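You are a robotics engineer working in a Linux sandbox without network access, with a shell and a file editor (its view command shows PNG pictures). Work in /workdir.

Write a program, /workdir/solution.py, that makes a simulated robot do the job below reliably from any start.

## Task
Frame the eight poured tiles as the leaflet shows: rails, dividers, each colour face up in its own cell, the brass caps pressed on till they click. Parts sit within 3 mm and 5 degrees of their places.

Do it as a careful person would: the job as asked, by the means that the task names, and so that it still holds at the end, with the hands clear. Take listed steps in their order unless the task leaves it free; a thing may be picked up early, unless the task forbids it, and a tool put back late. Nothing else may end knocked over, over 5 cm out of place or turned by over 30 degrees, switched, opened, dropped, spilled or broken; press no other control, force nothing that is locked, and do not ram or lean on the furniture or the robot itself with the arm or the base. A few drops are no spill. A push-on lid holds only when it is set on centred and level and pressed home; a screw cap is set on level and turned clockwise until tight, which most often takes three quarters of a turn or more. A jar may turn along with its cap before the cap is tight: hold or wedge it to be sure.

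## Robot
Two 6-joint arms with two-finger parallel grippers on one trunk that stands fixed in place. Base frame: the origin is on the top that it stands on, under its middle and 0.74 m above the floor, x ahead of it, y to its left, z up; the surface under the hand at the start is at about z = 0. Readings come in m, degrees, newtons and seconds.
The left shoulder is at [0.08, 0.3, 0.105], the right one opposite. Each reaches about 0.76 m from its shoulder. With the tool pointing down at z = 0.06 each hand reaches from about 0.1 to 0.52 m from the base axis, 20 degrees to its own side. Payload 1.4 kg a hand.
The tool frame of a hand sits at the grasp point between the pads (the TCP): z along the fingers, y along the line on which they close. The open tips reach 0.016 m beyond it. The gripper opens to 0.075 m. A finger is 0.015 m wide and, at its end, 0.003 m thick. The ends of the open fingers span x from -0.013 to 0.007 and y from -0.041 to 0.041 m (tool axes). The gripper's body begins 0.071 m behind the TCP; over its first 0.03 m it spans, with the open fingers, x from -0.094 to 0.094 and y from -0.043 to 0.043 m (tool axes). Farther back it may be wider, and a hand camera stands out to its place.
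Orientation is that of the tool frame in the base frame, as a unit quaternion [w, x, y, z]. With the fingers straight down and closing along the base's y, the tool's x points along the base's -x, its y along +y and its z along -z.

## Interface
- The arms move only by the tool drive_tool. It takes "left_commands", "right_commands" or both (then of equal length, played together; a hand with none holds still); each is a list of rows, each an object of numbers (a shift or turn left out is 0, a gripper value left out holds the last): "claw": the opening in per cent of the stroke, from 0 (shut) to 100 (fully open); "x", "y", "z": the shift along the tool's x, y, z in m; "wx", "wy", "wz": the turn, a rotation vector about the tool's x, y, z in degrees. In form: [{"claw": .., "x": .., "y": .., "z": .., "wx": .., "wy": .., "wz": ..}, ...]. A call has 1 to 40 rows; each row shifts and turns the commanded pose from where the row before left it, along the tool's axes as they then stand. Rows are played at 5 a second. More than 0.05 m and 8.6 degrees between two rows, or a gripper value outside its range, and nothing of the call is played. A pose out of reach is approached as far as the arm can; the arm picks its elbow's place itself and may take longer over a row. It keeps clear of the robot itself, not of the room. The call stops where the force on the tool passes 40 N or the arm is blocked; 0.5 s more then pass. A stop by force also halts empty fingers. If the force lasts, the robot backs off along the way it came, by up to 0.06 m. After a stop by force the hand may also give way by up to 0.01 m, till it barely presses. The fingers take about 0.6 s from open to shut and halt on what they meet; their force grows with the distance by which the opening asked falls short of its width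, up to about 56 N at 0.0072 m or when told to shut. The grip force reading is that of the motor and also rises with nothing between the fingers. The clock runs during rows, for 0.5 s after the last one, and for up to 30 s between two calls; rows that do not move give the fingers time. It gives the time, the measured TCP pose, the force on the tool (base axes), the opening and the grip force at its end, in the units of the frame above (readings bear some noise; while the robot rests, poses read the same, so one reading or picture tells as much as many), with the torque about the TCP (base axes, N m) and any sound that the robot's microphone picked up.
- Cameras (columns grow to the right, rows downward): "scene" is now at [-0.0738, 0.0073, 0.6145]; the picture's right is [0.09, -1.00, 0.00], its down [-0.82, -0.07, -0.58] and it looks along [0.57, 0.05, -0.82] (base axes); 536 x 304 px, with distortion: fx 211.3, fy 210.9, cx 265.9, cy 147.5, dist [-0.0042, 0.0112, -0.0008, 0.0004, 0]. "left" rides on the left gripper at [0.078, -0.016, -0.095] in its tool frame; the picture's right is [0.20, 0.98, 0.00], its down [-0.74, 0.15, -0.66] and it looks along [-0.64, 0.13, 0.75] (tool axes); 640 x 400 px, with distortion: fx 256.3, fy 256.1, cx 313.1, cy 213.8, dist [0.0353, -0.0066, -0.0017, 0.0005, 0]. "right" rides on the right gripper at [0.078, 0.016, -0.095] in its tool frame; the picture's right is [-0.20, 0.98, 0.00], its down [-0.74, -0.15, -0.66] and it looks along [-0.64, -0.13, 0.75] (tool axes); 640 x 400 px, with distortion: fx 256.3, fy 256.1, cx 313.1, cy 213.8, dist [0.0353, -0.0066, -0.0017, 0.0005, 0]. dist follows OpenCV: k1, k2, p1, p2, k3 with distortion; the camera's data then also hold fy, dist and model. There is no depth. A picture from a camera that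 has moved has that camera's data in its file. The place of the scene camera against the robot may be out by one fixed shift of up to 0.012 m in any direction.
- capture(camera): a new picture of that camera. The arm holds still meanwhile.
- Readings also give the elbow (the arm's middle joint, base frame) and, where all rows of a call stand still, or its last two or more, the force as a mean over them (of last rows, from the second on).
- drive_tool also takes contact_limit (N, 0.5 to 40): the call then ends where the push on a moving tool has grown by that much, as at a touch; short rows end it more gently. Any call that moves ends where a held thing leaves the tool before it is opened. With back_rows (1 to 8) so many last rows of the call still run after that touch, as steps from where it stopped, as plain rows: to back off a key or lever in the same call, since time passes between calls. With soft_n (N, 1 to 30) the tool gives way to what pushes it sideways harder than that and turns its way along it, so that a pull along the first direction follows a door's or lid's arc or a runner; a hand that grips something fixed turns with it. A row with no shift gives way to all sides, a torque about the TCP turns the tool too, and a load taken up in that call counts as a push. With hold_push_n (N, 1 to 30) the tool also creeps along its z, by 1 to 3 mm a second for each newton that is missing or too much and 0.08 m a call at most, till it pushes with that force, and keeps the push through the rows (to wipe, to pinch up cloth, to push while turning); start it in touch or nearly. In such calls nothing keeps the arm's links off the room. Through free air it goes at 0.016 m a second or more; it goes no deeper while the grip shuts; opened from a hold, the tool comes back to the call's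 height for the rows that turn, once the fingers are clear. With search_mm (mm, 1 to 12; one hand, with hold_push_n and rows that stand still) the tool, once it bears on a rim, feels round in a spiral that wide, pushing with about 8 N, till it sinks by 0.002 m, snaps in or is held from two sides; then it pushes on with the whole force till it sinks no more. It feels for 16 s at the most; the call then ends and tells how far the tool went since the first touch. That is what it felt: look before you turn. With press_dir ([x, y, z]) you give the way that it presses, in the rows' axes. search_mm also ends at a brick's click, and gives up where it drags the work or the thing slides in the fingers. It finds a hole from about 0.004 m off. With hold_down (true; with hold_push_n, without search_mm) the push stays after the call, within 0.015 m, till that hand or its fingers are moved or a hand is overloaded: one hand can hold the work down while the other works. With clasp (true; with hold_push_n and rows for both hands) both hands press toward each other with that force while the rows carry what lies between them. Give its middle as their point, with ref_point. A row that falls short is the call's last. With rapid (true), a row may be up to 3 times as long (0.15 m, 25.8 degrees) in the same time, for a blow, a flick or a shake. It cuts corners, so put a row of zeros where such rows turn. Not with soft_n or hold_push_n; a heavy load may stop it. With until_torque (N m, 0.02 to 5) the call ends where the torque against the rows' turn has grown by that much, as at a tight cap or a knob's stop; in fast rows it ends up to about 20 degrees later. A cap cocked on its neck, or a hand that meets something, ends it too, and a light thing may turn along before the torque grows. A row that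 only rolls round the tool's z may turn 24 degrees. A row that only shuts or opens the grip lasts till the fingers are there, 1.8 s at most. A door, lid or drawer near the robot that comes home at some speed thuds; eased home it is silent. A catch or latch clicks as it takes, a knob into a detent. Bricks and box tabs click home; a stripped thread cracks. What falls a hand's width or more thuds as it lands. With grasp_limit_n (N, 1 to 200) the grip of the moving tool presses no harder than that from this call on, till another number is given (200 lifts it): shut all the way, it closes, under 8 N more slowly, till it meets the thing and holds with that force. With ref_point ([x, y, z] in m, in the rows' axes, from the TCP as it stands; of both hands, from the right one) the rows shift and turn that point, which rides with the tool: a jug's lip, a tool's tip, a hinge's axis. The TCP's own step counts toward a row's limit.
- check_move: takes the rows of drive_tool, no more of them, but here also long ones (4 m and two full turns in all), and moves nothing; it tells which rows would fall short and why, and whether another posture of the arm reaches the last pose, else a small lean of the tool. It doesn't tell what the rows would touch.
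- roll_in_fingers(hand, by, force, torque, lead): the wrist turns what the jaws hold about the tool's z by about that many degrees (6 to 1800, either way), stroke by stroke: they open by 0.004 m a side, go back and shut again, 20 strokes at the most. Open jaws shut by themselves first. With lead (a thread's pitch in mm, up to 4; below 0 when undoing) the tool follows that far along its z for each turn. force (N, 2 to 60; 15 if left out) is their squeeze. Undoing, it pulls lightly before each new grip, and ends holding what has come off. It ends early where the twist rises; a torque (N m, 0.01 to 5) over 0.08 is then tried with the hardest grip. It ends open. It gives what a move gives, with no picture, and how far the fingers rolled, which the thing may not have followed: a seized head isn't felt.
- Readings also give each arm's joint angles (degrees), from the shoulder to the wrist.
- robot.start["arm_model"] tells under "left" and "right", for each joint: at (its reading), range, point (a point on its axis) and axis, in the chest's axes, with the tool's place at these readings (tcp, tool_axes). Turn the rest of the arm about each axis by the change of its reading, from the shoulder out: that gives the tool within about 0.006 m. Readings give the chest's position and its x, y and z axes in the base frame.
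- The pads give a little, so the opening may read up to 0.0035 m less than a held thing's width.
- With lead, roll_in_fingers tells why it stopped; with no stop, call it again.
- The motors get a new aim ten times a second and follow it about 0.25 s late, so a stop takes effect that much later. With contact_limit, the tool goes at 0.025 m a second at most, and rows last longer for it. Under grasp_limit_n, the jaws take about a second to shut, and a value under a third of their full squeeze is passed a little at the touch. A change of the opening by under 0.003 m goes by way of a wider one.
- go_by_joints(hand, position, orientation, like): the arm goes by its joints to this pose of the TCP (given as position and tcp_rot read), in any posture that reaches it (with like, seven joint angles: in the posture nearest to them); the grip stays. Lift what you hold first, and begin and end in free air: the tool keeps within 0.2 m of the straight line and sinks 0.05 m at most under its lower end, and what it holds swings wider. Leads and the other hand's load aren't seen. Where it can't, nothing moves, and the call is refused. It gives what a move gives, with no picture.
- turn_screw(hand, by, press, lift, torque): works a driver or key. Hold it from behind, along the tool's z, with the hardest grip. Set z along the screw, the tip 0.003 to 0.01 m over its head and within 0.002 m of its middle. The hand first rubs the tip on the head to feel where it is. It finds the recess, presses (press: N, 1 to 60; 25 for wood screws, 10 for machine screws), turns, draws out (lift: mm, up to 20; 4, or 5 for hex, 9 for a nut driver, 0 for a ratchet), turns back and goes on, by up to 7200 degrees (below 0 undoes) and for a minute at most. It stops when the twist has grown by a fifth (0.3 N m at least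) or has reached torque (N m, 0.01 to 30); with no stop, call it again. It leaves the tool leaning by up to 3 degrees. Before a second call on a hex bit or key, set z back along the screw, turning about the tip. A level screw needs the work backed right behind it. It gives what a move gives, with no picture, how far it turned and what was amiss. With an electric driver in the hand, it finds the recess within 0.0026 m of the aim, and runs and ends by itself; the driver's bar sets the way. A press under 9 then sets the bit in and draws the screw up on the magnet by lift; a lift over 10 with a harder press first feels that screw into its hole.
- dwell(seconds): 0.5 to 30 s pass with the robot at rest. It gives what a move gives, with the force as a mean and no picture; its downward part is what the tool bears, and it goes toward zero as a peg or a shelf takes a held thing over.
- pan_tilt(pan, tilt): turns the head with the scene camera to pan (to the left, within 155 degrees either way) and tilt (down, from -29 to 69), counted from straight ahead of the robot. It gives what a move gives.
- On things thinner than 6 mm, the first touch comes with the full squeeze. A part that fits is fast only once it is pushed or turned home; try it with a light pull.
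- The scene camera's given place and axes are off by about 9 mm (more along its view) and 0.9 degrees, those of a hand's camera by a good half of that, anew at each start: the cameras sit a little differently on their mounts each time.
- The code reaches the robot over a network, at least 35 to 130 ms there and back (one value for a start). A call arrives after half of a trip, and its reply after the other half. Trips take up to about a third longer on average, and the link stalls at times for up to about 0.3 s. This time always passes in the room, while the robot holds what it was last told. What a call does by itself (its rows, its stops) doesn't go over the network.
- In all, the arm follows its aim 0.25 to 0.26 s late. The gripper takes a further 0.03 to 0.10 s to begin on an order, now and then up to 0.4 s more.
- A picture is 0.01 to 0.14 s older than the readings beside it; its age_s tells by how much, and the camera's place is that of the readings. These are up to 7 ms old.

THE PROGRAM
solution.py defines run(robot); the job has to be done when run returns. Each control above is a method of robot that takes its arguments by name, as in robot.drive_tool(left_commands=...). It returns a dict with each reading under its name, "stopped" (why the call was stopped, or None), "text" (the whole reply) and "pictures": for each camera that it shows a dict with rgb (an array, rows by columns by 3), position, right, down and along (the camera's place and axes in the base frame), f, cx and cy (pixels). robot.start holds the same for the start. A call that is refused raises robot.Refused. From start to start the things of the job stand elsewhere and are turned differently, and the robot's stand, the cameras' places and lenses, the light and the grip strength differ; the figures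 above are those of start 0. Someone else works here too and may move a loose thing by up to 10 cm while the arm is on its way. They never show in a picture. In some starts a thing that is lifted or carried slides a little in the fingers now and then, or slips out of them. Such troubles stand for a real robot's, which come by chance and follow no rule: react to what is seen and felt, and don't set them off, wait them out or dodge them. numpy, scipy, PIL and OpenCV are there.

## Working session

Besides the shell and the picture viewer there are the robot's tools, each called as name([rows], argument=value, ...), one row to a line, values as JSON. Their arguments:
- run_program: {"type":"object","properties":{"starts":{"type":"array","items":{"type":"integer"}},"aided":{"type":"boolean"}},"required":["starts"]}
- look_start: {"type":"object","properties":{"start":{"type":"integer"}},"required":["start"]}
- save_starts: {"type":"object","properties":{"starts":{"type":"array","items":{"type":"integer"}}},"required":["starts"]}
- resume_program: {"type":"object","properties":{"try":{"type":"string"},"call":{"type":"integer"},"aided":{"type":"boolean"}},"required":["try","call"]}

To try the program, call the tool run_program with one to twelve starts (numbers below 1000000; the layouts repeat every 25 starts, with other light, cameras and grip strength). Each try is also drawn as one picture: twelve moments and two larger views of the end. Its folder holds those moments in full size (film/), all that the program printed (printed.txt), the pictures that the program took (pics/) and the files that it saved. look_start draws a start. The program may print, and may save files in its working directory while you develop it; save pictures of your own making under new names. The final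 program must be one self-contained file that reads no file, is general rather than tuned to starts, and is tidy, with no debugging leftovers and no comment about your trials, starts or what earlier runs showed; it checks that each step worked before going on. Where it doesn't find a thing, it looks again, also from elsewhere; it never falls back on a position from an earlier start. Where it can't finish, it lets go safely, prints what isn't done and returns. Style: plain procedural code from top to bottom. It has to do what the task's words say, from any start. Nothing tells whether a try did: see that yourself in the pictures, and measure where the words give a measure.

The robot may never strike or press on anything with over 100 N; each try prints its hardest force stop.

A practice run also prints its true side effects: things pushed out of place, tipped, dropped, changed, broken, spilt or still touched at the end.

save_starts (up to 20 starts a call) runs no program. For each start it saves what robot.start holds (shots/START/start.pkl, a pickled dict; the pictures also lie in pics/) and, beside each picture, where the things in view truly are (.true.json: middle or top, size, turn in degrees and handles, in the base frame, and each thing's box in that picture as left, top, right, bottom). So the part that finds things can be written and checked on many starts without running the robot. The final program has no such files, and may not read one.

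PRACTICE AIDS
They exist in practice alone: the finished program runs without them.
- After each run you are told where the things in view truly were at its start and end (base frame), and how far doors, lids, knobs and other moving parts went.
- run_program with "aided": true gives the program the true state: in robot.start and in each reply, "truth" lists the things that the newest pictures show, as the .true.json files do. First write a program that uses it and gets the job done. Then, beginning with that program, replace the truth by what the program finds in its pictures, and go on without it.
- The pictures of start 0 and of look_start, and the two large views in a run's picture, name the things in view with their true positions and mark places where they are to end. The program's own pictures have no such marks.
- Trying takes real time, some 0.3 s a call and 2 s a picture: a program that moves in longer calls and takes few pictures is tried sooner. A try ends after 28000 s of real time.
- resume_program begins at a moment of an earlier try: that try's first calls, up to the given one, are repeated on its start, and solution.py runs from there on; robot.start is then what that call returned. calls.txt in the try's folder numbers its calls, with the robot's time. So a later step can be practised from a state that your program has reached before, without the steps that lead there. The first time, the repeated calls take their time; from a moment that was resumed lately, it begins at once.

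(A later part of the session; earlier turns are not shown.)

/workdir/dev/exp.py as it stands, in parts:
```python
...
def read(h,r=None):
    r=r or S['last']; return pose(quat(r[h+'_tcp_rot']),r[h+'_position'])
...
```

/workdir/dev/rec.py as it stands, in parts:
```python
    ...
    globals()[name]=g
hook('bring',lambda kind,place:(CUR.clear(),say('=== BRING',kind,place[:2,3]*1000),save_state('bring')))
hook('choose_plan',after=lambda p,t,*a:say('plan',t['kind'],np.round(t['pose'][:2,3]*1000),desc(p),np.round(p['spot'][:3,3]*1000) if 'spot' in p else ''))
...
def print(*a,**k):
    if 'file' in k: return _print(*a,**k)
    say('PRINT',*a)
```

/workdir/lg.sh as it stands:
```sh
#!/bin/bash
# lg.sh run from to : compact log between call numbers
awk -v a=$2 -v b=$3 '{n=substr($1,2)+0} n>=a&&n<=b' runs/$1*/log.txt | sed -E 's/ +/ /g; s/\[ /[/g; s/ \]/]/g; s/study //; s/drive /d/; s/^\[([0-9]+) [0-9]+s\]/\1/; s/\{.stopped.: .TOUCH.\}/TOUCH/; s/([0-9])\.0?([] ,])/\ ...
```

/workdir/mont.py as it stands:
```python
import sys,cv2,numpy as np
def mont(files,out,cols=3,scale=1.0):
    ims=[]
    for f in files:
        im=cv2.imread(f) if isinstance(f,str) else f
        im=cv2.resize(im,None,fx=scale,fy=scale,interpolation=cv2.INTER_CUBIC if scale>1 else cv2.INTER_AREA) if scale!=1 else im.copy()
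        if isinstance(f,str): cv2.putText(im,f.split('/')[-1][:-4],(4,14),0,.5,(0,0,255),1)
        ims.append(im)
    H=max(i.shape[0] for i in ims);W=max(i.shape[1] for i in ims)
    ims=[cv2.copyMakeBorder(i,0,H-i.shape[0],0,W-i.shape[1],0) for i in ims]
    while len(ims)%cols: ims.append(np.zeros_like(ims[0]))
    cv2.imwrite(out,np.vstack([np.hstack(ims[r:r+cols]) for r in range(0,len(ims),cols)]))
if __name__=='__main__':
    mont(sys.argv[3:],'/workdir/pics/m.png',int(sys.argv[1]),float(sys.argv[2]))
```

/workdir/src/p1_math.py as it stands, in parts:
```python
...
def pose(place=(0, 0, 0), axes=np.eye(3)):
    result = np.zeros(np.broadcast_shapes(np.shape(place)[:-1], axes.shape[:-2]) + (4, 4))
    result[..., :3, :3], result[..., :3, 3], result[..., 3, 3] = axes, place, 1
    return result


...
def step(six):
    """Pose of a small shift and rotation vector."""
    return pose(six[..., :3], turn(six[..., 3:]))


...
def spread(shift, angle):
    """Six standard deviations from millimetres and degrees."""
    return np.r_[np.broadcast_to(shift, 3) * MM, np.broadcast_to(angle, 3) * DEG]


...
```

run_program(starts=[100,101,102,103], aided=true)

```text
start 100: the program ran to its end; ended at 704 s after 329 calls; force stops 0; side effects: none; picture: runs/017_start100/film.png
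truly, at the start (base frame, m): long frame rail middle [0.497, 0.035, 0.006], turned -89.0 degrees; short frame rail middle [0.295, -0.173, 0.006], turned -3.0 degrees; long frame rail middle [0.17, 0.032, 0.006], turned 75.0 degrees; short frame rail middle [0.285, -0.236, 0.006], turned 9.0 degrees; long divider middle [0.343, -0.285, 0.005], turned 0.0 degrees; short divider middle [0.411, -0.212, 0.005], turned -99.0 degrees; short divider middle [0.577, -0.308, 0.005], turned 64.0 degrees; short divider middle [0.442, -0.348, 0.005], turned -9.0 degrees; teal poured tile middle [0.199, 0.361, 0.01], turned 114.0 degrees; gold poured tile middle [0.272, 0.451, 0.01], turned 80.0 degrees; cream poured tile middle [0.499, 0.243, 0.01], turned 92.0 degrees; green poured tile middle [0.251, 0.245, 0.01], turned -167.0 degrees; blue poured tile middle [0.581, 0.399, 0.01], turned -179.0 degrees; purple poured tile middle [0.464, 0.356, 0.01], turned 129.0 degrees; pink poured tile middle [0.175, 0.246, 0.01], turned -6.0 degrees; red poured tile middle [0.358, 0.282, 0.01], turned -170.0 degrees
truly, at the end (base frame, m): long frame rail middle [0.359, 0.257, 0.017], turned -176.0 degrees; short frame rail middle [0.496, 0.198, 0.025], turned -86.0 degrees; long frame rail middle [0.368, 0.121, 0.035], turned 4.0 degrees; short frame rail middle [0.23, 0.18, 0.027], turned -86.0 degrees; long divider middle [0.343, -0.285, 0.005], turned 0.0 degrees; short divider middle [0.411, -0.212, 0.005], turned -99.0 degrees; short divider middle [0.577, -0.308, 0.005], turned 64.0 degrees; short divider middle [0.442, -0.348, 0.005], turned -9.0 degrees; gold poured tile middle [0.272, 0.451, 0.01], turned 80.0 degrees; cream poured tile middle [0.531, 0.241, 0.01], turned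 89.0 degrees; green poured tile middle [0.276, 0.313, 0.01], turned 172.0 degrees; pink poured tile middle [0.174, 0.278, 0.01], turned 31.0 degrees; red poured tile middle [0.365, 0.303, 0.01], turned 174.0 degrees; corner cap middle [0.49, 0.054, 0.007], turned 24.0 degrees; corner cap middle [0.5, 0.131, 0.046], turned 70.0 degrees; corner cap middle [0.382, 0.069, 0.011], turned -99.0 degrees
r/src/p8_skills.py", line 52, in approach
    raise Failed(f"the {thing['kind']} is not where it was")
<run_path>.Failed: the cap is not where it was

start 101: the program ran to its end; ended at 677 s after 486 calls; force stops 0; side effects: none; picture: runs/017_start101/film.png
truly, at the start (base frame, m): long frame rail middle [0.515, -0.053, 0.006], turned -90.0 degrees; short frame rail middle [0.272, -0.262, 0.006], turned -6.0 degrees; long frame rail middle [0.144, -0.134, 0.006], turned -95.0 degrees; short frame rail middle [0.309, -0.325, 0.006], turned 9.0 degrees; long divider middle [0.389, -0.417, 0.005], turned -3.0 degrees; short divider middle [0.437, -0.326, 0.005], turned -67.0 degrees; short divider middle [0.566, -0.508, 0.005], turned 55.0 degrees; short divider middle [0.578, -0.275, 0.005], turned 13.0 degrees; teal poured tile middle [0.275, 0.215, 0.01], turned 104.0 degrees; gold poured tile middle [0.593, 0.256, 0.01], turned 109.0 degrees; cream poured tile middle [0.404, 0.241, 0.01], turned 173.0 degrees; green poured tile middle [0.054, 0.163, 0.01], turned -64.0 degrees; blue poured tile middle [0.357, 0.161, 0.01], turned -34.0 degrees; purple poured tile middle [0.114, 0.083, 0.01], turned 90.0 degrees; pink poured tile middle [0.219, -0.042, 0.01], turned 94.0 degrees; red poured tile middle [0.347, 0.335, 0.01], turned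 -160.0 degrees
truly, at the end (base frame, m): long frame rail middle [0.295, -0.074, 0.019], turned -90.0 degrees; short frame rail middle [0.364, -0.208, 0.019], turned 0.0 degrees; long frame rail middle [0.433, -0.075, 0.019], turned -90.0 degrees; short frame rail middle [0.364, 0.058, 0.019], turned 0.0 degrees; long divider middle [0.364, -0.075, 0.018], turned 90.0 degrees; short divider middle [0.364, -0.011, 0.018], turned -1.0 degrees; short divider middle [0.566, -0.508, 0.005], turned 55.0 degrees; short divider middle [0.364, -0.075, 0.018], turned 0.0 degrees; teal poured tile middle [0.275, 0.215, 0.01], turned 104.0 degrees; gold poured tile middle [0.593, 0.256, 0.01], turned 109.0 degrees; cream poured tile middle [0.404, 0.241, 0.01], turned 173.0 degrees; green poured tile middle [0.054, 0.163, 0.01], turned -64.0 degrees; blue poured tile middle [0.357, 0.161, 0.01], turned -34.0 degrees; purple poured tile middle [0.114, 0.083, 0.01], turned 90.0 degrees; pink poured tile middle [0.219, -0.042, 0.01], turned 94.0 degrees; red poured tile middle [0.347, 0.335, 0.01], turned -160.0 degrees
", line 55, in approach
    raise Failed(f"there is no way to take the {thing['kind']}")
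<run_path>.Failed: there is no way to take the short divider

start 102: the program ran to its end; ended at 326 s after 240 calls; force stops 0; side effects: none; picture: runs/017_start102/film.png
truly, at the start (base frame, m): long frame rail middle [0.504, -0.146, 0.006], turned -90.0 degrees; short frame rail middle [0.336, -0.377, 0.006], turned 5.0 degrees; long frame rail middle [0.24, -0.165, 0.006], turned -96.0 degrees; short frame rail middle [0.151, -0.421, 0.006], turned -17.0 degrees; long divider middle [0.343, -0.485, 0.005], turned 0.0 degrees; short divider middle [0.51, -0.433, 0.005], turned -108.0 degrees; short divider middle [0.492, -0.556, 0.005], turned -179.0 degrees; short divider middle [0.64, -0.51, 0.005], turned -165.0 degrees; teal poured tile middle [0.462, 0.128, 0.01], turned 97.0 degrees; gold poured tile middle [0.241, 0.083, 0.01], turned 39.0 degrees; cream poured tile middle [0.588, 0.217, 0.01], turned -20.0 degrees; green poured tile middle [0.12, -0.022, 0.01], turned 143.0 degrees; blue poured tile middle [0.145, -0.18, 0.01], turned -44.0 degrees; purple poured tile middle [0.369, 0.191, 0.01], turned -157.0 degrees; pink poured tile middle [0.141, 0.194, 0.01], turned -23.0 degrees; red poured tile middle [0.383, 0.052, 0.01], turned 64.0 degrees
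truly, at the end (base frame, m): long frame rail middle [0.294, -0.174, 0.019], turned -90.0 degrees; short frame rail middle [0.364, -0.041, 0.019], turned 0.0 degrees; long frame rail middle [0.433, -0.174, 0.019], turned -90.0 degrees; short frame rail middle [0.151, -0.421, 0.006], turned -17.0 degrees; long divider middle [0.343, -0.485, 0.005], turned 0.0 degrees; short divider middle [0.51, -0.433, 0.005], turned -108.0 degrees; short divider middle [0.492, -0.556, 0.005], turned -179.0 degrees; short divider middle [0.64, -0.51, 0.005], turned -165.0 degrees; teal poured tile middle [0.462, 0.128, 0.01], turned 97.0 degrees; gold poured tile middle [0.241, 0.083, 0.01], turned 39.0 degrees; cream poured tile middle [0.588, 0.217, 0.01], turned -20.0 degrees; green poured tile middle [0.12, -0.022, 0.01], turned 143.0 degrees; blue poured tile middle [0.145, -0.18, 0.01], turned -44.0 degrees; purple poured tile middle [0.369, 0.191, 0.01], turned -157.0 degrees; pink poured tile middle [0.141, 0.194, 0.01], turned -23.0 degrees; red poured tile middle [0.383, 0.052, 0.01], turned 64.0 degrees
_move.py", line 220, in travel
    raise Failed(f"the {hand} arm did not get to its place")
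<run_path>.Failed: the right arm did not get to its place

start 103: the program ran to its end; ended at 1537 s after 333 calls; force stops 0; side effects: none; picture: runs/017_start103/film.png
truly, at the start (base frame, m): long frame rail middle [0.504, 0.055, 0.006], turned -89.0 degrees; short frame rail middle [0.212, -0.173, 0.006], turned -15.0 degrees; long frame rail middle [0.225, 0.026, 0.006], turned -83.0 degrees; short frame rail middle [0.26, -0.242, 0.006], turned 1.0 degrees; long divider middle [0.343, -0.285, 0.005], turned 0.0 degrees; short divider middle [0.661, -0.278, 0.005], turned -175.0 degrees; short divider middle [0.442, -0.204, 0.005], turned -33.0 degrees; short divider middle [0.592, -0.175, 0.005], turned 179.0 degrees; teal poured tile middle [0.469, 0.386, 0.01], turned 56.0 degrees; gold poured tile middle [0.145, 0.247, 0.01], turned -175.0 degrees; cream poured tile middle [0.61, 0.364, 0.01], turned 157.0 degrees; green poured tile middle [0.229, 0.217, 0.01], turned -74.0 degrees; blue poured tile middle [0.405, 0.249, 0.01], turned -108.0 degrees; purple poured tile middle [0.484, 0.263, 0.01], turned -109.0 degrees; pink poured tile middle [0.326, 0.347, 0.01], turned -93.0 degrees; red poured tile middle [0.343, 0.475, 0.01], turned -42.0 degrees
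truly, at the end (base frame, m): long frame rail middle [0.294, 0.025, 0.019], turned -90.0 degrees; short frame rail middle [0.364, 0.158, 0.019], turned 0.0 degrees; long frame rail middle [0.433, 0.024, 0.019], turned -90.0 degrees; short frame rail middle [0.364, -0.109, 0.019], turned 0.0 degrees; long divider middle [0.343, -0.285, 0.005], turned 0.0 degrees; short divider middle [0.661, -0.278, 0.005], turned -175.0 degrees; short divider middle [0.442, -0.204, 0.005], turned -33.0 degrees; short divider middle [0.592, -0.175, 0.005], turned 179.0 degrees; teal poured tile middle [0.469, 0.386, 0.01], turned 56.0 degrees; gold poured tile middle [0.145, 0.247, 0.01], turned -175.0 degrees; cream poured tile middle [0.61, 0.364, 0.01], turned 157.0 degrees; green poured tile middle [0.229, 0.217, 0.01], turned -74.0 degrees; blue poured tile middle [0.405, 0.249, 0.01], turned -108.0 degrees; purple poured tile middle [0.484, 0.263, 0.01], turned -109.0 degrees; pink poured tile middle [0.326, 0.347, 0.01], turned -93.0 degrees; red poured tile middle [0.343, 0.475, 0.01], turned -42.0 degrees
_skills.py", line 55, in approach
    raise Failed(f"there is no way to take the {thing['kind']}")
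<run_path>.Failed: there is no way to take the cap
```

```bash
cd /workdir; for r in 100 101 102 103; do echo "--- $r"; ./lg.sh 017_start$r 0 9999 110 | grep -E "BRING|PRINT|SITS|REFIT|real" | sed 's/=== BRING/B/; s/PRINT Trying again:/!/' | tr '\n' ';' | cut -c1-2600; echo; done
```

```text
--- 100
28 B long rail [69 0];51 SITS True 219 0.99 0.97 [0.7 0.4 0.1 -0 -0.1 0.1] true z 19 t0;51 B long rail [-69 0];60 ! the fingers did not get down around the long rail;61 B long rail [-69 0];84 SITS True 179 0.96 0.93 [-0.4 0.6 -0 -0 -0 0] true z 19 t0;84 B short rail [0 133];117 SITS True 78 0.99 0.96 [0 0.6 -0 0 -0 -0] true z 19 t0;117 B short rail [0 -133];141 SITS True 78 1 0.97 [0.3 -0.2 -0 -0 0 0.1] true z 19 t0;141 B cap [69 133];173 REFIT cap 0.52 0.86 [-1.7 -1.4 -1.9 -6.3 8.1 -0.9];173 SITS False 21 0.86 0.75 [-1.4 -1.2 2.1 -6.3 8.1 -1] ;173 ! the cap does not sit right;173 B cap [69 133];185 REFIT cap 0 0 [0.1 -0.1 1.5 0.5 0.4 1.3];185 ! the cap is not seen in the fingers;188 ! the left arm did not get to its place;195 B cap [69 133];198 ! the cap is not where it was;198 B cap [69 133];249 REFIT cap 0 0 [-3 -0.4 4 -1.1 -4.9 0.1];249 ! the cap is not seen in the fingers;254 B cap [69 133];258 ! the cap is not where it was;258 B cap [69 133];279 ! the cap is not where it was;279 B cap [69 133];320 REFIT cap 0 0 [2.2 0.6 -3.3 -1.8 -5.4 0.7];320 ! the cap is not seen in the fingers;325 B cap [69 133];329 real 840.4529473781586;

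--- 101
29 B long rail [69 0];53 SITS True 261 0.98 0.98 [0.5 -0 0.1 -0 -0.1 -0.1] true z 19 t0;53 B long rail [-69 0];85 SITS True 189 0.99 0.97 [0.4 -0 0 0 0 -0.1] true z 19 t0;85 B short rail [0 133];129 SITS True 98 1 0.98 [0.1 -0 0 -0 -0 0] true z 19 t0;129 B short rail [0 -133];178 SITS True 76 0.99 0.96 [0.6 -0.3 0 -0 0 -0] true z 19 t0;178 B cap [69 133];203 SITS True 18 0.94 0.83 [0.7 -0.3 0.1 -0 -0 -0.1] ;203 B cap [69 -133];226 SITS True 21 0.9 0.8 [0.3 0.2 0 0 -0 -0.1] ;226 B cap [-69 133];249 SITS True 18 0.78 0.62 [0.7 0.2 0.1 0 0 -0] ;249 B cap [-69 -133];273 SITS True 19 0.79 0.75 [0.7 0.1 0.1 0 0 0.1] ;273 B long divider [0 0];307 SITS True 231 1 0.99 [1 0.4 0.1 0 -0 -0.1] true z 18 t0;307 B short divider [0 64];320 REFIT short divider 0.72 0.84 [-0.5 0.5 -2.7 1.4 -1.9 -1.1];398 ! the short divider does not go in;405 B short divider [0 64];442 SITS True 77 0.99 0.96 [0.2 0.1 0 -0 0 -0.3] true z 18 t0;442 B short divider [0 0];453 REFIT short divider 0 0 [-1.7 0.1 1.4 -1 -0.7 0.5];453 ! the short divider is not seen in the fingers;459 B short divider [0 0];472 REFIT short divider 0.82 0.82 [0 0 0 0 0 0];486 SITS True 62 1 0.96 [0.1 -0.1 -0 0 -0 0.1] true z 18 t0;486 B short divider [0 -64];486 ! there is no way to take the short divider;486 B short divider [0 -64];486 ! there is no way to take the short divider;486 B short divider [0 -64];486 ! there is no way to take the short divider;486 B short divider [0 -64];486 ! there is no way to take the short divider;486 B short divider [0 -64];486 ! there is no way to take the short divider;486 B short divider [0 -64];486 ! there is no way to take the short divider;486 B short divider [0 -64];486 ! there is no way to take the short divider;486 B short divider [0 -64];486 ! there is no way to take the short divider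;486 B short divider [0 -64];486 real 1186.7473726272583;

--- 102
28 B long rail [69 0];51 SITS True 242 0.99 0.98 [-0 0.4 0 0 -0.1 0] true z 19 t0;51 B long rail [-69 0];57 ! the long rail is not under the fingers;58 B long rail [-69 0];84 SITS True 172 0.99 0.98 [-0.5 0.5 -0 0 0 -0] true z 19 t0;84 B short rail [0 133];174 ! the short rail does not go in;181 B short rail [0 133];204 SITS True 105 0.95 0.92 [0.3 0.7 0.1 0 -0 -0.1] true z 19 t0;204 B short rail [0 -133];208 ! the right arm did not get to its place;208 B short rail [0 -133];212 ! the right arm did not get to its place;212 B short rail [0 -133];216 ! the right arm did not get to its place;216 B short rail [0 -133];220 ! the right arm did not get to its place;220 B short rail [0 -133];224 ! the right arm did not get to its place;224 B short rail [0 -133];228 ! the right arm did not get to its place;228 B short rail [0 -133];232 ! the right arm did not get to its place;232 B short rail [0 -133];236 ! the right arm did not get to its place;236 B short rail [0 -133];240 real 479.16998767852783;

--- 103
28 B long rail [69 0];67 SITS True 229 0.99 0.97 [-0 0.2 -0 0 -0.1 0] true z 19 t0;67 B long rail [-69 0];96 SITS True 155 1 0.98 [0.2 0.4 0 -0 0 0.1] true z 19 t0;96 B short rail [0 133];119 SITS True 62 1 0.97 [-0.2 0.3 -0 -0 -0 -0.2] true z 19 t0;119 B short rail [0 -133];149 SITS True 76 1 0.97 [0.5 -0.3 0 0 -0 0.1] true z 19 t0;149 B cap [69 133];168 REFIT cap 0 0.78 [1.4 0.7 -2.9 1.4 2.7 -0.2];174 REFIT cap 0.38 0.78 [1 0.9 -0.2 0 13.5 -0.1];181 ! the cap does not click;187 B cap [69 133];198 REFIT cap 0.2 0.83 [2.9 -0.3 -1.7 -0.2 -1 0.1];200 REFIT cap 0.08 1 [-3.8 -0.6 -0.3 0.8 6.2 -0.8];211 SITS True 19 0.89 0.83 [0.5 -0.6 0.1 -0 0 -0.2] ;211 B cap [69 -133];236 SITS True 19 1 0.92 [0.1 0.2 0 -0 0 -0.1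] ;236 B cap [-69 133];261 SITS True 18 0.83 0.6 [0.1 0.1 0 -0 -0 0] ;261 B cap [-69 -133];269 ! there is no way to take the cap;269 B cap [-69 -133];277 ! there is no way to take the cap;277 B cap [-69 -133];285 ! there is no way to take the cap;285 B cap [-69 -133];293 ! there is no way to take the cap;293 B cap [-69 -133];301 ! there is no way to take the cap;301 B cap [-69 -133];309 ! there is no way to take the cap;309 B cap [-69 -133];317 ! there is no way to take the cap;317 B cap [-69 -133];325 ! there is no way to take the cap;325 B cap [-69 -133];333 real 2780.040827035904;
```

```bash
cd /workdir; export OPENBLAS_NUM_THREADS=1; cat > dev/raw.py <<'E'
exec(open('/workdir/dev/dv.py').read())
def load_raw(run):
    L=[];f=open(glob.glob(f'/workdir/runs/{run}*/raw.pkl')[0],'rb')
    while True:
        try: L.append(pickle.load(f))
        except EOFError: return L
def rp(r,h): return pose(r[h+'_position'],Rotation.from_quat(np.roll(r[h+'_tcp_rot'],-1)).as_matrix())
def moves(run):
    L=load_raw(run);M=[]
    for a,b in zip(L,L[1:]):
        n,name,k,r,aim,f1,f2=b
        if name!='drive_tool' or 'left_position' not in a[3]: continue
        h='left' if 'left_commands' in k else 'right';S=np.eye(4)
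        for x in k[h+'_commands']: S=S@step(np.array([x.get(c,0) for c in('x','y','z','wx','wy','wz')])*(1,1,1,DEG,DEG,DEG))
        M.append(dict(n=n,h=h,S=S,P0=rp(a[3],h),P1=rp(r,h),stop=r['stopped'],lim=k.get('contact_limit'),rows=len(k[h+'_commands']),f=f1+'<'+f2,r=r,r0=a[3],claw=any('claw' in x for x in k[h+'_commands'])))
    return M
E
cat > t3.py <<'E'
exec(open('dev/raw.py').read())
for m in moves(sys.argv[1]):
    if int(sys.argv[2])<=m['n']<=int(sys.argv[3]):
        c=gap(m['P0'],m['P0']@m['S'])/spread(1,1);d=gap(m['P0'],m['P1'])/spread(1,1)
        print(m['n'],m['h'][0],m['rows'],m['lim'] or '-','T' if m['stop'] else ' ',np.round(c[:3],1),np.round((d-c)[:3],1),np.round((d-c)[3:],1),np.round(m['P1'][:3,3]*1000,1),m['r'][m['h']+'_contact_force'])
E
python3 t3.py 017_start102 92 135; ./lg.sh 017_start102 92 135 130 | grep held
```

```text
92 r 3 6   [ -0.4  -0.2 -11.5] [-1.2 -0.1 -0.2] [ 0.1 -0.1 -0.1] [ 317.1 -376.6   19.2] [0.5, 0.0, 1.0]
93 r 2 -   [0. 0. 0.] [ 0.5 -0.4 -0.1] [-0.2  0.1  0.3] [ 317.6 -377.    19.1] [-1.1, 0.9, 0.3]
94 r 2 -   [ 0.3 -0.  35.2] [-0.1  0.  -1.2] [ 0.  -0.  -0.3] [ 317.8 -377.    53.1] [0.4, 0.0, -2.7]
96 r 12 -   [ 26.5 337.9   8.7] [-1.2 -0.3  0.7] [0.3 0.2 0.4] [343.1 -39.4  62.5] [0.8, -0.6, 0.1]
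98 r 1 -   [  1.    1.3 -10.8] [-0.5 -0.4 -0.1] [-0.3  0.1 -0. ] [343.6 -38.5  51.6] [0.5, 1.4, 1.1]
100 r 7 6 T [ -1.1   2.1 -18.1] [ 1.5 -1.7 12.9] [-0.3 -0.1 -0.3] [344.  -38.1  46.4] [-2.7, -1.5, -0.8]
101 r 5 6 T [ -1.2   2.1 -12.8] [ 1.7 -2.2 11.9] [-0.6 -0.2 -0.3] [344.5 -38.2  45.5] [-2.6, -0.8, -0.3]
103 r 1 -   [-0.3  0.7  3.4] [ 0.5  0.6 -0.4] [0.1 0.1 0.2] [344.7 -36.9  48.5] [-2.3, -1.0, -0.5]
105 r 6 6 T [ -0.1   0.2 -15.4] [ 0.2  0.6 15.1] [-0.1  0.2  0.2] [344.8 -36.1  48.2] [-0.9, -1.8, 0.0]
107 r 1 -   [-0.4 -1.1  3. ] [ 0.   0.3 -1.8] [0.1 0.2 0.3] [344.4 -36.9  49.4] [1.2, 0.9, -0.2]
109 r 7 6 T [ -1.    0.7 -16.5] [ 0.5 -1.3  8.2] [ 0.   0.  -0.1] [343.9 -37.5  41.1] [3.2, 2.7, 2.3]
110 r 3 6 T [-0.5  1.1 -7.1] [ 0.3 -1.   6.3] [0.  0.2 0.1] [343.7 -37.4  40.3] [1.5, 2.1, 2.4]
112 r 1 -   [-0.3  0.5  2.7] [ 0.1  0.2 -0.4] [-0.1  0.1 -0. ] [343.5 -36.7  42.6] [-1.6, -0.7, 0.2]
114 r 4 6 T [-0.9  0.5 -9.3] [ 0.7 -0.8  6.8] [ 0.1  0.  -0. ] [343.3 -37.   40.1] [2.0, 2.5, 4.0]
115 r 3 6 T [-0.7  0.7 -6.6] [ 1.  -0.9  6.8] [ 0.  -0.  -0.1] [343.6 -37.2  40.3] [2.6, 2.2, 3.0]
117 r 1 -   [-0.3  0.4  3.2] [ 0.1  0.3 -0.4] [-0.3  0.1 -0.2] [343.4 -36.5  43.1] [3.3, 2.0, -0.5]
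119 r 4 6 T [ 0.1  0.6 -9.9] [-0.1 -0.8  7.1] [-0.  -0.  -0.1] [343.4 -36.7  40.3] [1.7, 1.4, 3.3]
120 r 3 6 T [ 0.   0.6 -6.9] [ 0.1 -0.7  6.9] [-0.2  0.  -0.2] [343.5 -36.8  40.3] [2.3, 0.3, 3.6]
122 r 1 -   [-0.  -0.   2.9] [-0.2  0.2 -0.8] [-0.2  0.1 -0.1] [343.3 -36.6  42.4] [3.6, 2.7, 1.1]
124 r 4 6 T [-0.4  0.7 -9.9] [ 0.3 -0.6  7.8] [-0.2  0.1 -0.1] [343.2 -36.5  40.3] [-0.5, -1.9, 0.5]
125 r 3 6 T [-0.2  0.5 -7.3] [ 0.2 -0.5  7.3] [-0.2  0.1 -0.1] [343.2 -36.5  40.3] [-3.8, -4.0, -0.4]
127 r 1 -   [ 0.3 -0.   3.6] [-0.4  0.1 -1.5] [0.  0.  0.1] [343.1 -36.4  42.4] [1.4, 1.3, -0.1]
129 r 4 6 T [ -0.8   0.8 -10.3] [ 0.7 -1.1  8.5] [-0.1 -0.  -0.2] [343.  -36.7  40.6] [-0.4, -1.8, 0.0]
130 r 3 6 T [-0.4  1.  -7.6] [ 0.5 -1.1  7.1] [-0.2 -0.1 -0.1] [343.1 -36.8  40.1] [0.2, 0.0, 1.4]
132 r 1 -   [ 0.3 -0.1  3.2] [ 0.1 -0.4 -1.2] [0.  0.2 0. ] [343.5 -37.3  42.1] [2.5, 2.6, -1.3]
134 r 4 6 T [  0.1   0.2 -10.4] [-0.2 -0.3  8.7] [-0.1 -0.  -0.3] [343.4 -37.4  40.4] [-1.3, -1.6, -0.5]
135 r 3 6 T [ 0.2  0.6 -8. ] [-0.3 -0.4  7.8] [-0.1  0.2 -0.1] [343.3 -37.2  40.2] [-0.9, -0.3, 0.1]
95 r 0.97 cam 1 held 100:0.97 slid [0.1 -0.2 -0.5] 
97 r 0.97 cam 0.1 held 95:0.87 slid [0.1 0 0.1] off [-0.4 -0.8 27.4 0.2 0.4 0.5] true z 47 t1 
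99 r 0.96 cam 1.8 held 91:0.75 slid [0 -0 -0] off [1.2 -1.9 16.8 -0.4 0 -0.1] true z 36 t1 
102 r 0.96 cam 1.2 held 89:0.72 slid [0.2 -0.1 -0.2] off [0.8 -0.9 10.9 -0.7 -0.4 -0.1] true z 30 t1 
104 r 0.93 cam 0.3 held 80:0.56 slid [0.2 0.1 0.2] off [0.7 1.1 13.5 0.1 0.3 0.3] true z 33 t0 
106 r 0.93 cam 0.4 held 79:0.61 slid [0.3 0.2 0.3] off [0.7 1.2 12.9 -0.1 0.6 0.3] true z 33 t0 
108 r 0.94 cam 0.6 held 94:0.83 slid [0.1 0.1 0.2] off [0.3 0.3 13.9 0 0.3 0.3] true z 34 t1 
111 r 0.95 cam 0.2 held 89:0.83 slid [-0.5 -0.3 -0.1] off [0.9 -0.3 5.5 -0 0.1 0] true z 25 t0 
113 r 0.94 cam 0.6 held 90:0.87 slid [-0 -0.1 -0] off [0.7 -0.2 7.9 -0.1 0.2 0] true z 27 t0 
116 r 0.96 cam 0.2 held 90:0.87 slid [0.1 -0.2 0] off [0.8 -0.2 6 -0 -0.1 -0] true z 25 t0 
118 r 0.96 cam 0.5 held 91:0.85 slid [0 -0.1 0] off [0.6 -0.1 8.3 -0.3 0.2 -0.1] true z 27 t0 
121 r 0.96 cam 0.4 held 79:0.82 slid [0.1 -0.2 0.1] off [0.7 0.1 6.1 -0.2 0 -0.2] true z 25 t0 
123 r 0.96 cam 0.2 held 91:0.79 slid [0.1 -0.2 0.1] off [0.5 0.1 7.7 -0.3 0.1 -0] true z 26 t0 
126 r 0.95 cam 0.3 held 80:0.86 slid [0.1 -0.1 0.3] off [0.4 0.1 6.5 -0.2 0.4 -0] true z 25 t0 
128 r 0.94 cam 0.5 held 91:0.81 slid [0.1 -0.2 0] off [0.2 -0 8.2 -0.1 0.1 0] true z 27 t0 
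131 r 0.95 cam 0.6 held 91:0.84 slid [0.1 -0.1 0.3] off [-0 -0.1 6.5 -0.2 0.3 -0.1] true z 25 t0 
133 r 0.95 cam 0.4 held 91:0.86 slid [0 -0.2 0] off [-0 -0 8.3 -0.1 0.2 -0] true z 26 t0 
```

```bash
cd /workdir; export OPENBLAS_NUM_THREADS=1; ./lg.sh 017_start101 273 486 130 | grep -E "held|plan|PRINT|pinch" | sed -E 's/ [lr] [0-9.]+ cam [0-9.]+ held//; s/true z//' | awk 'NR<30 || NR>46'
```

```text
273 plan long divider [398 -415] r c1.8 p35 
282 pinch [-73.9 0.1 69.5] op [0.075, 0.0106]
284 31:0.58 slid [-0.5 0.1 0.2] 
286 31:0.94 slid [-0.2 0.1 0.1] off [3.8 -1 27.7 -0.2 -0 -0.6]  46 t0 ['gold:16:0.00']
288 31:0.77 slid [-0.1 -0.1 -0.1] off [0.2 0.1 15.2 -0.2 0.5 0.2]  34 t0 ['gold:17:0.00']
290 10:0.90 slid [0.1 0.1 0.1] off [-2.2 0.2 -0.1 -0.1 0.2 0.3]  18 t0 
292 11:1.00 slid [-0 -0 -0] off [0.1 0.8 1.1 -0.1 0.2 0.3]  20 t0 
294 11:1.00 slid [-0 -0 -0] off [1.3 0.8 0.6 -0.1 0.3 -0.2]  19 t0 
296 11:1.00 slid [-0 0 -0] off [1.1 0.6 0.8 -0.1 0.3 -0.2]  19 t0 
298 10:1.00 slid [0 0 0] off [-1.3 0.1 0.6 -0 -0.1 0.2]  19 t0 
300 16:1.00 slid [0 -0.1 -0.1] off [0.1 0.5 1.9 0.1 -0.3 0.3]  20 t0 
302 16:1.00 slid [-0 -0 -0] off [0.7 0.6 1.8 0.1 0 -0.2]  20 t0 
307 plan short divider [444 -322] r c0.3 p15 
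316 pinch [18.8 -0.3 13] op [0.075, 0.0106]
318 109:0.98 slid [-1.4 -0.1 0.2] 
320 105:0.72 slid [-0.1 -0 -0.1] off [2.1 -0.1 27.5 0.5 -0.6 -0]  46 t1 
320 105:0.84 slid [-0 0.1 -0.1] off [1.7 0.4 30.3 -1.1 -2.6 0.7]  46 t1 
322 104:0.88 slid [-0 0 0] off [-1.8 0.1 15.2 -0.5 0.2 -0]  31 t2 
325 106:0.89 slid [-0.1 -0.1 0.1] off [-2.2 -0.6 13.4 -0.4 0.2 -0.1]  29 t2 
327 102:0.93 slid [0.1 -0.1 0.1] off [-0.5 0.6 13.1 -0 0.2 -0.1]  29 t2 
330 106:0.86 slid [-0.2 -0 -0.4] off [0.4 -0.1 8.7 0.3 -0.2 -0.2]  24 t2 
332 104:0.92 slid [0.1 -0.1 0.1] off [0.5 -0 11.2 0.4 -0.1 -0.2]  27 t2 
335 100:0.91 slid [0 -0.1 0.1] off [0 -0.5 7.9 0.4 0 -0.2]  23 t2 
337 105:0.95 slid [0 -0.1 0] off [0.3 -1.9 10.4 0 -0 -0.2]  26 t2 
340 100:0.96 slid [-0 -0.1 -0] off [-0.1 -1.7 8 -0.2 0.1 -0.1]  23 t2 
342 106:0.91 slid [0 -0.1 0] off [-0.1 -1 9 -0.1 0 -0.1]  24 t2 
345 107:0.93 slid [-0.2 -0.1 -0.4] off [0.4 -0.6 8.2 -0 -0.3 -0.1]  23 t2 
347 106:0.94 slid [0.1 -0.1 0.2] off [0.4 -0.4 11.2 -0.1 0.1 -0.2]  26 t2 
350 107:0.94 slid [-0.2 -0.2 -0.4] off [0.4 -0.3 8.7 -0.1 -0.2 -0.1]  23 t2 
393 100:0.97 slid [0.1 -0 0.2] off [-0.2 -1.2 9.6 0.2 0.1 -0.2]  23 t2 
395 104:0.94 slid [0 -0 0] off [-0.1 -0.9 12.5 0 0.5 -0.3]  26 t2 
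398 100:0.97 slid [-0 -0 -0] off [-0.8 -1.5 9.9 0.1 0.6 -0.2]  23 t2 
398 PRINT Trying again: the short divider does not go in
401 110:0.98 slid [0 -0 0] 
405 plan short divider [233 114] r c0.3 p15 
414 pinch [16.9 0.5 10.5] op [0.075, 0.011]
416 111:0.95 slid [0.5 0.1 -0.4] 
418 105:0.83 slid [-0 0.1 -0.2] off [2.6 2.6 26.4 -0.2 -0.3 -0.2]  45 t0 
420 107:0.74 slid [-0.2 0.3 -0.4] off [-1.6 0.1 15.1 -0.2 -0.1 -0.2]  34 t1 
423 100:0.72 slid [-0.1 -0.1 0.8] off [-1.5 -2.1 9 0.3 0.8 -0.1]  28 t2 
425 107:0.65 slid [-0 0 -0] off [3.2 -0.7 13.2 0.2 -0.2 -0.1]  33 t1 
428 108:0.69 slid [0.1 0.1 0.2] off [2.7 -1.2 11.6 0.1 0 -0.1]  31 t1 
430 107:0.71 slid [0 0 0] off [2.1 -0.6 12.7 0 0.1 -0.1]  32 t1 
433 107:0.71 slid [0 0.1 -0.1] off [1.3 -0.7 11.2 -0 -0.2 -0.1]  31 t1 
435 108:0.70 slid [0 0 0] off [1.3 -0.3 12.6 -0.1 -0.1 -0]  32 t1 
437 91:0.89 slid [-0.2 -0.1 -0.2] off [0.8 0.5 -0.2 -0.1 -0.2 -0.1]  19 t1 
442 plan short divider [585 -270] r c1.5 p30 
451 pinch [-17.6 -0.5 27.6] op [0.075, 0.0108]
453 r UNMATCHED 0.51 cam 0 held 43:0.00 slid [0 0 0] ['short divider:43:0.00', 'short divider:45:0.00']
453 r UNMATCHED 0.51 cam 0 held 41:0.00 slid [0 0 0] ['short divider:41:0.00', 'short divider:45:0.00']
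453 PRINT Trying again: the short divider is not seen in the fingers
456 40:0.80 slid [0.3 0 0.4] ['short divider:16:0.31', 'gold:49:0.22']
459 plan short divider [566 -289] r c0.8 p15 
468 pinch [-21.2 0.1 21.5] op [0.075, 0.0107]
470 51:1.00 slid [0.5 0.2 0] ['short divider:29:0.00', 'gold:33:0.00']
472 51:0.82 slid [-0 -0 -0.1] off [0.2 -0.5 24.3 0.2 0.1 0.1]  42 t1 
474 51:0.90 slid [0 0 0] off [0.5 -1.3 17.1 0.2 -0.3 -0.2]  35 t0 
477 42:0.90 slid [0.2 0.1 0.2] off [0.6 -1 4.7 -0.2 0.1 -0.2]  23 t1 
479 48:0.94 slid [0.1 0 0.1] off [-0.2 -0.1 5.6 0.1 0.2 0.1]  24 t0 
481 28:1.00 slid [0.1 -0 0.1] off [-0.5 0.5 0 0.1 -0 0.1]  18 t0 
486 plan short divider [586 -487] NONE 
486 plan short divider [586 -487] NONE 
486 plan short divider [586 -487] NONE 
486 plan short divider [586 -487] NONE 
486 plan short divider [586 -487] NONE 
486 plan short divider [586 -487] NONE 
486 plan short divider [586 -487] NONE 
486 plan short divider [586 -487] NONE 
486 PRINT Trying again: there is no way to take the short divider
486 plan short divider [586 -487] NONE 
486 plan short divider [586 -487] NONE 
486 plan short divider [586 -487] NONE 
486 plan short divider [586 -487] NONE 
486 plan short divider [586 -487] NONE 
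486 plan short divider [586 -487] NONE 
486 plan short divider [586 -487] NONE 
486 plan short divider [586 -487] NONE 
486 PRINT Trying again: there is no way to take the short divider
486 plan short divider [586 -487] NONE 
486 plan short divider [586 -487] NONE 
486 plan short divider [586 -487] NONE 
486 plan short divider [586 -487] NONE 
486 plan short divider [586 -487] NONE 
486 plan short divider [586 -487] NONE 
486 plan short divider [586 -487] NONE 
486 plan short divider [586 -487] NONE 
486 PRINT Trying again: there is no way to take the short divider
486 plan short divider [586 -487] NONE 
486 plan short divider [586 -487] NONE 
486 plan short divider [586 -487] NONE 
486 plan short divider [586 -487] NONE 
486 plan short divider [586 -487] NONE 
486 plan short divider [586 -487] NONE 
486 plan short divider [586 -487] NONE 
486 plan short divider [586 -487] NONE 
486 PRINT Trying again: there is no way to take the short divider
486 plan short divider [586 -487] NONE 
486 plan short divider [586 -487] NONE 
486 plan short divider [586 -487] NONE 
486 plan short divider [586 -487] NONE 
486 plan short divider [586 -487] NONE 
486 plan short divider [586 -487] NONE 
486 plan short divider [586 -487] NONE 
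486 plan short divider [586 -487] NONE 
486 PRINT Trying again: there is no way to take the short divider
486 plan short divider [586 -487] NONE 
486 plan short divider [586 -487] NONE 
486 plan short divider [586 -487] NONE 
486 plan short divider [586 -487] NONE 
486 plan short divider [586 -487] NONE 
486 plan short divider [586 -487] NONE 
486 plan short divider [586 -487] NONE 
486 plan short divider [586 -487] NONE 
486 PRINT Trying again: there is no way to take the short divider
486 plan short divider [586 -487] NONE 
486 plan short divider [586 -487] NONE 
486 plan short divider [586 -487] NONE 
486 plan short divider [586 -487] NONE 
486 plan short divider [586 -487] NONE 
486 plan short divider [586 -487] NONE 
486 plan short divider [586 -487] NONE 
486 plan short divider [586 -487] NONE 
486 PRINT Trying again: there is no way to take the short divider
486 plan short divider [586 -487] NONE 
486 plan short divider [586 -487] NONE 
486 plan short divider [586 -487] NONE 
486 plan short divider [586 -487] NONE 
486 plan short divider [586 -487] NONE 
486 plan short divider [586 -487] NONE 
486 plan short divider [586 -487] NONE 
486 plan short divider [586 -487] NONE 
486 PRINT Trying again: there is no way to take the short divider
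486 plan short divider [586 -487] NONE 
486 plan short divider [586 -487] NONE 
486 plan short divider [586 -487] NONE 
486 plan short divider [586 -487] NONE 
486 plan short divider [586 -487] NONE 
486 plan short divider [586 -487] NONE 
486 plan short divider [586 -487] NONE 
486 plan short divider [586 -487] NONE 
```

```bash
cd /workdir; export OPENBLAS_NUM_THREADS=1; python3 t3.py 017_start101 284 303;  python3 t3.py 017_start101 416 437
```

```text
285 r 18 -   [ 76.9 242.9   0. ] [ 2.3 -2.9  2.6] [-0.3 -0.2 -0.5] [ 365.1 -174.7   61.5] [1.8, -0.1, -0.5]
287 r 1 -   [ -2.3   1.2 -13. ] [0.5 0.1 0.1] [-0.2  0.4  0.2] [ 363.3 -173.4   48.6] [-0.4, -0.8, 1.1]
289 r 6 6 T [ -0.3   0.2 -16.1] [-1.7 -0.8  0.6] [ 0.1 -0.2 -0. ] [ 361.3 -174.    33.1] [-0.4, 0.6, 0.9]
291 r 1 -   [ 1.7 -0.   1.3] [0.5 0.5 0.1] [-0.1  0.2  0.4] [ 363.5 -173.5   34.5] [-2.1, -0.7, -1.3]
293 r 1 -   [ 0.  -0.1 -0.2] [0.1 0.7 0.1] [ 0.   0.1 -0.3] [ 363.6 -172.9   34.4] [1.5, -0.1, -1.0]
295 r 1 -   [-0.5  0.   0.4] [ 0.2 -0.4 -0.1] [ 0.   0.1 -0.1] [ 363.3 -173.3   34.7] [0.8, 0.3, -1.6]
297 r 1 -   [-0.1 -0.2  0.2] [-1.5 -0.4 -0.8] [-0.  -0.2  0.4] [ 361.7 -173.9   34.1] [-2.0, -0.7, -0.8]
299 r 1 -   [ 0.6 -0.2  0.2] [1.2 0.4 0.9] [ 0.1 -0.3  0.1] [ 363.5 -173.7   35.2] [-1.4, 0.5, -0.5]
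301 r 1 -   [-0.   0.  -0.3] [-0.1  0.2  0.3] [ 0.1  0.2 -0.3] [ 363.4 -173.5   35.2] [-0.2, 0.8, -0.3]
303 r 2 -   [0. 0. 0.] [ 0.  -0.1  0. ] [0. 0. 0.] [ 363.4 -173.6   35.2] [0.0, -0.4, -0.4]
417 r 7 -   [ 134.6 -128.3    3.4] [0.5 2.7 2.3] [-0.  -0.1  0.1] [377.7   1.1  62.8] [2.7, 3.3, 0.8]
419 r 1 -   [ -2.4  -2.4 -11.6] [-0.9 -0.9  0.3] [-0.2  0.3 -0.3] [374.4  -2.2  51.5] [2.4, 2.2, -0.1]
421 r 6 6 T [  1.2  -0.8 -15.8] [-2.2 -1.7 10. ] [ 0.2 -0.2  0.3] [373.4  -4.7  45.7] [-2.4, -2.7, -1.1]
422 r 4 6 T [  2.7   2.3 -10.2] [-2.1 -2.1  9.6] [ 0.2 -0.   0.1] [374.   -4.5  45.1] [1.4, 1.5, 2.1]
424 r 1 -   [1.7 2.1 4.2] [2.3 0.1 0.4] [ 0.  -0.2  0. ] [378.   -2.3  49.7] [-2.5, -1.8, -0.7]
426 r 6 6 T [ -1.6   1.  -14.2] [ 1.3 -1.4 12.6] [0.2 0.  0.1] [377.7  -2.7  48.1] [-2.2, -2.0, -1.1]
427 r 5 6 T [ -2.6   1.4 -12.9] [ 3.  -2.1 12.5] [ 0.  -0.2 -0.2] [378.1  -3.4  47.7] [-1.4, -2.7, 0.1]
429 r 1 -   [-2.8  1.1  3.4] [ 1.5  0.3 -1.5] [0.1 0.  0.2] [376.8  -2.   49.6] [-0.7, 0.3, -2.1]
431 r 6 6 T [ -1.6   1.  -14.6] [ 1.5 -1.3 12.8] [-0.2  0.1 -0.1] [376.7  -2.3  47.8] [1.5, 1.5, 1.2]
432 r 5 6 T [ -2.3   1.1 -11.9] [ 2.3 -1.7 11.6] [-0.1 -0.  -0.2] [376.7  -2.9  47.5] [-1.7, -1.6, 0.3]
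434 r 1 -   [-1.1  0.4  3.5] [ 0.6  0.5 -1.7] [-0.2 -0.   0.1] [376.2  -2.   49.3] [-0.1, -0.1, -0.5]
436 r 6 6   [ -0.7   1.  -14.4] [-0.8  0.7  1.4] [0. 0. 0.] [374.7  -0.3  36.3] [1.9, 1.2, 0.9]
```

```bash
cd /workdir; export OPENBLAS_NUM_THREADS=1; ls runs/017_start101/pics | head -8; ls runs/017_start101/pics | wc -l;  ./lg.sh 017_start103 149 211 140 | sed -E 's/ [lr] [0-9.]+ cam [0-9.]+ held//; s/true z//' | uniq; ./lg.sh 017_start100 141 188 140 | sed -E 's/ [lr] [0-9.]+ cam [0-9.]+ held//; s/true z//' | uniq
```

```text
000_left.json
000_left.png
000_right.json
000_right.png
000_scene.json
000_scene.png
003_left.json
003_left.png
330
149 r 0.97 cam 0.9 
149 SITS True 76 1 0.97 [0.5 -0.3 0 0 -0 0.1]  19 t0
149 === BRING cap [69 133]
149 plan cap [363 -173] l c1.4 p35 
153 l 0.99 cam 0.8 
156 l 0.95 cam 0.6 
158 dl 3 11.9 6 F [3.3, -3.6, 1.2] op 0.0256 
159 pinch [1 -0 14.9] op [0.0146, 0.0748]
161 9:1.00 slid [-1 -0.5 -0.1] 
163 9:0.67 slid [-0.1 -0 -0] off [-1.2 0.9 19.6 0.2 0.2 0.2] ['short divider:22:0.14', 'short divider:20:0.10']
165 9:0.56 slid [-0.1 -0.1 -0] off [1.8 0.7 12 -0 0.2 -0.3] ['short divider:22:0.05', 'short divider:20:0.10']
166 dl 5 12.7 6 F [-1.7, 0.1, 0.9] op 0.0146 TOUCH
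167 dl 4 10 6 F [-0.1, 1.3, 2.2] op 0.0146 TOUCH
168 6:0.00 slid [0 -0 -0] off [3.4 0.5 8.2 -0.5 0.2 -0.1] ['short divider:19:0.11', 'short divider:20:0.30']
168 9:0.78 slid [-0 0 0.1] off [4.2 3.5 9.8 2.1 1.4 -0.6] ['short divider:19:0.11', 'short divider:20:0.35']
168 REFIT cap 0 0.78 [1.4 0.7 -2.9 1.4 2.7 -0.2]
170 9:0.56 slid [-0 0 0.1] off [4 3.3 10.1 1.3 -0.5 0] ['short divider:22:0.05', 'short divider:20:0.25']
171 dl 6 11.9 6 F [0.3, 0.4, 0.6] op 0.0146 TOUCH
172 9:0.56 slid [0.1 0.1 0.2] off [4.1 3.2 10.1 0.8 -0.2 0.3] ['short divider:22:0.09', 'short divider:21:0.24']
174 8:0.38 slid [-0 0 -0] off [3.1 2.8 10.1 0.5 -0.5 -0.2] ['short divider:24:0.12', 'short divider:22:0.27']
174 9:0.78 slid [0 -0 0] off [4.1 3.7 9.8 14.1 -0.4 0.2] ['short divider:24:0.12', 'short divider:22:0.27']
174 REFIT cap 0.38 0.78 [1 0.9 -0.2 0 13.5 -0.1]
175 dl 30 12.3 6 F [-0.1, 1.2, 2.1] op 0.0146 TOUCH
176 dl 13 4.9 6 F [1.9, 0.6, 1.4] op 0.0146 TOUCH
177 6:0.67 slid [0.1 0 -0.1] off [1.9 4.8 2.5 3.4 -0.1 -0] ['short divider:23:0.43', 'short divider:23:0.17']
178 dl 10 20.3 12 F [0.9, 2.7, 3.3] op 0.0146 TOUCH
179 dl 9 20.1 18 F [0.3, 1.3, 3.7] op 0.0146 TOUCH
180 dl 9 20.1 24 F [-1.2, 4.2, 4.6] op 0.0146 TOUCH
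181 dl 9 20.1 30 F [-2.7, 16.2, 26.8] op 0.0146 
181 PRINT Trying again: the cap does not click
184 9:1.00 slid [-0.1 -0 0.1] ['short divider:22:0.23']
185 dl 6 26.1 6 F [-0.2, 0.7, 1.8] op 0.0146 
187 === BRING cap [69 133]
187 plan cap [454 210] l c0.3 p15 
190 l 0.83 cam 0.8 ['short divider:29:0.14', 'short divider:26:0.15']
193 l 0.86 cam 0.6 ['short divider:17:0.06']
195 dl 3 12.9 6 F [0.8, 0.1, 0.4] op 0.0265 
196 pinch [0.6 0.3 14.2] op [0.015, 0.0748]
198 10:0.20 slid [-0 0 0] ['short divider:31:0.10', 'short divider:30:0.10']
198 12:0.83 slid [-0 -0.1 0] ['short divider:31:0.13', 'short divider:30:0.10']
198 REFIT cap 0.2 0.83 [2.9 -0.3 -1.7 -0.2 -1 0.1]
200 12:0.08 slid [-0 0 0] off [1.4 0.6 23.5 -0.1 0.1 -0.3] 
200 9:1.00 slid [0 -0 0] off [3.5 -2.6 24.8 3.7 5.1 0.3] 
200 REFIT cap 0.08 1 [-3.8 -0.6 -0.3 0.8 6.2 -0.8]
202 5:0.80 slid [0 -0 0] off [-2 -1.2 9.8 0.5 0.3 0] 
203 dl 5 11.4 6 F [-1, -0.3, 1.3] op 0.015 TOUCH
204 dl 2 3 6 F [-3.1, 0, 4.2] op 0.015 
205 9:0.78 slid [0 -0 0] off [-0 -0.6 1.9 -0.6 0.2 0.1] 
206 dl 9 18.6 12 F [-1.3, 0.3, 5] op 0.015 TOUCH
207 dl 9 20 18 F [-2.5, -0.5, 2.4] op 0.015 {'stopped': 'TOUCH', 'heard': 'snap'}
211 l 0.92 cam 1 
211 SITS True 19 0.89 0.83 [0.5 -0.6 0.1 -0 0 -0.2] 
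211 === BRING cap [69 -133]
211 plan cap [544 -275] r c0.7 p20 
141 r 0.96 cam 0.2 
141 SITS True 78 1 0.97 [0.3 -0.2 -0 -0 0 0.1]  19 t0
141 === BRING cap [69 133]
141 plan cap [510 -156] r c1.6 p40 
144 r 0.94 cam 0.7 
147 r 0.95 cam 1.6 
149 dr 3 12.2 6 F [0.2, 0.5, 0.4] op 0.0271 
150 pinch [0.6 0.1 16.6] op [0.0746, 0.0146]
152 8:1.00 slid [-0.1 -0.1 0] 
154 8:1.00 slid [-0.1 -0.1 -0.1] off [1.8 0.2 24.9 0.1 -0.3 -0.3] 
156 8:0.62 slid [-0.1 -0 -0] off [-1.9 -1.6 10 -0.3 0.5 0.4] 
157 dr 5 11.5 6 F [-1, -0.4, -0.8] op 0.0146 TOUCH
158 dr 4 10.2 6 F [-0.6, -1.4, 0] op 0.0146 TOUCH
159 8:0.62 slid [-0 -0 -0.1] off [-1 -0.5 9 0 0.2 0.3] 
161 5:1.00 slid [-0 -0 -0.1] off [-1.1 -1.4 8.5 0 0.1 0] 
162 dr 4 10.6 6 F [0.1, 1.6, 0.4] op 0.0146 TOUCH
163 8:0.62 slid [-0 -0 -0.1] off [-0.3 -0.4 8.8 0.3 -0.1 0] 
165 8:0.62 slid [-0 -0 -0] off [-1.1 -2.4 10.1 -0.4 0.2 -0] 
166 dr 5 11.8 6 F [-2, -2.5, -1.9] op 0.0146 TOUCH
167 dr 4 10.4 6 F [0.2, -0.5, 0.8] op 0.0146 
168 5:1.00 slid [-0.1 -0 -0.1] off [1.1 0.2 2 -0.1 -0 -0] 
169 dr 9 18.3 12 F [-3, -3.5, -1] op 0.0146 {'stopped': 'TOUCH', 'heard': 'snap'}
173 r 0.95 cam 0.2 
173 r 0.96 cam 0 
173 REFIT cap 0.52 0.86 [-1.7 -1.4 -1.9 -6.3 8.1 -0.9]
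173 SITS False 21 0.86 0.75 [-1.4 -1.2 2.1 -6.3 8.1 -1] 
173 PRINT Trying again: the cap does not sit right
173 === BRING cap [69 133]
173 plan cap [444 160] l c0.6 p15 
177 l 0.92 cam 1.5 
180 l 0.91 cam 0.6 
182 dl 3 12.2 6 F [-0.4, -0.1, 1.2] op 0.0223 
183 pinch [0.2 0.1 14.5] op [0.0141, 0.0747]
185 l UNMATCHED 0.49 cam 0 held 8:0.00 slid [0 0 0] ['nest:40:0.00', 'board:20:0.00', 'long rail:181:0.00', 'short rail:69:0.00', 'cream:72:
185 l UNMATCHED 0.49 cam 0 held 9:0.00 slid [0 0 0] ['nest:40:0.00', 'board:20:0.00', 'long rail:181:0.00', 'short rail:69:0.00', 'cream:72:
185 REFIT cap 0 0 [0.1 -0.1 1.5 0.5 0.4 1.3]
185 PRINT Trying again: the cap is not seen in the fingers
188 PRINT Trying again: the left arm did not get to its place
```

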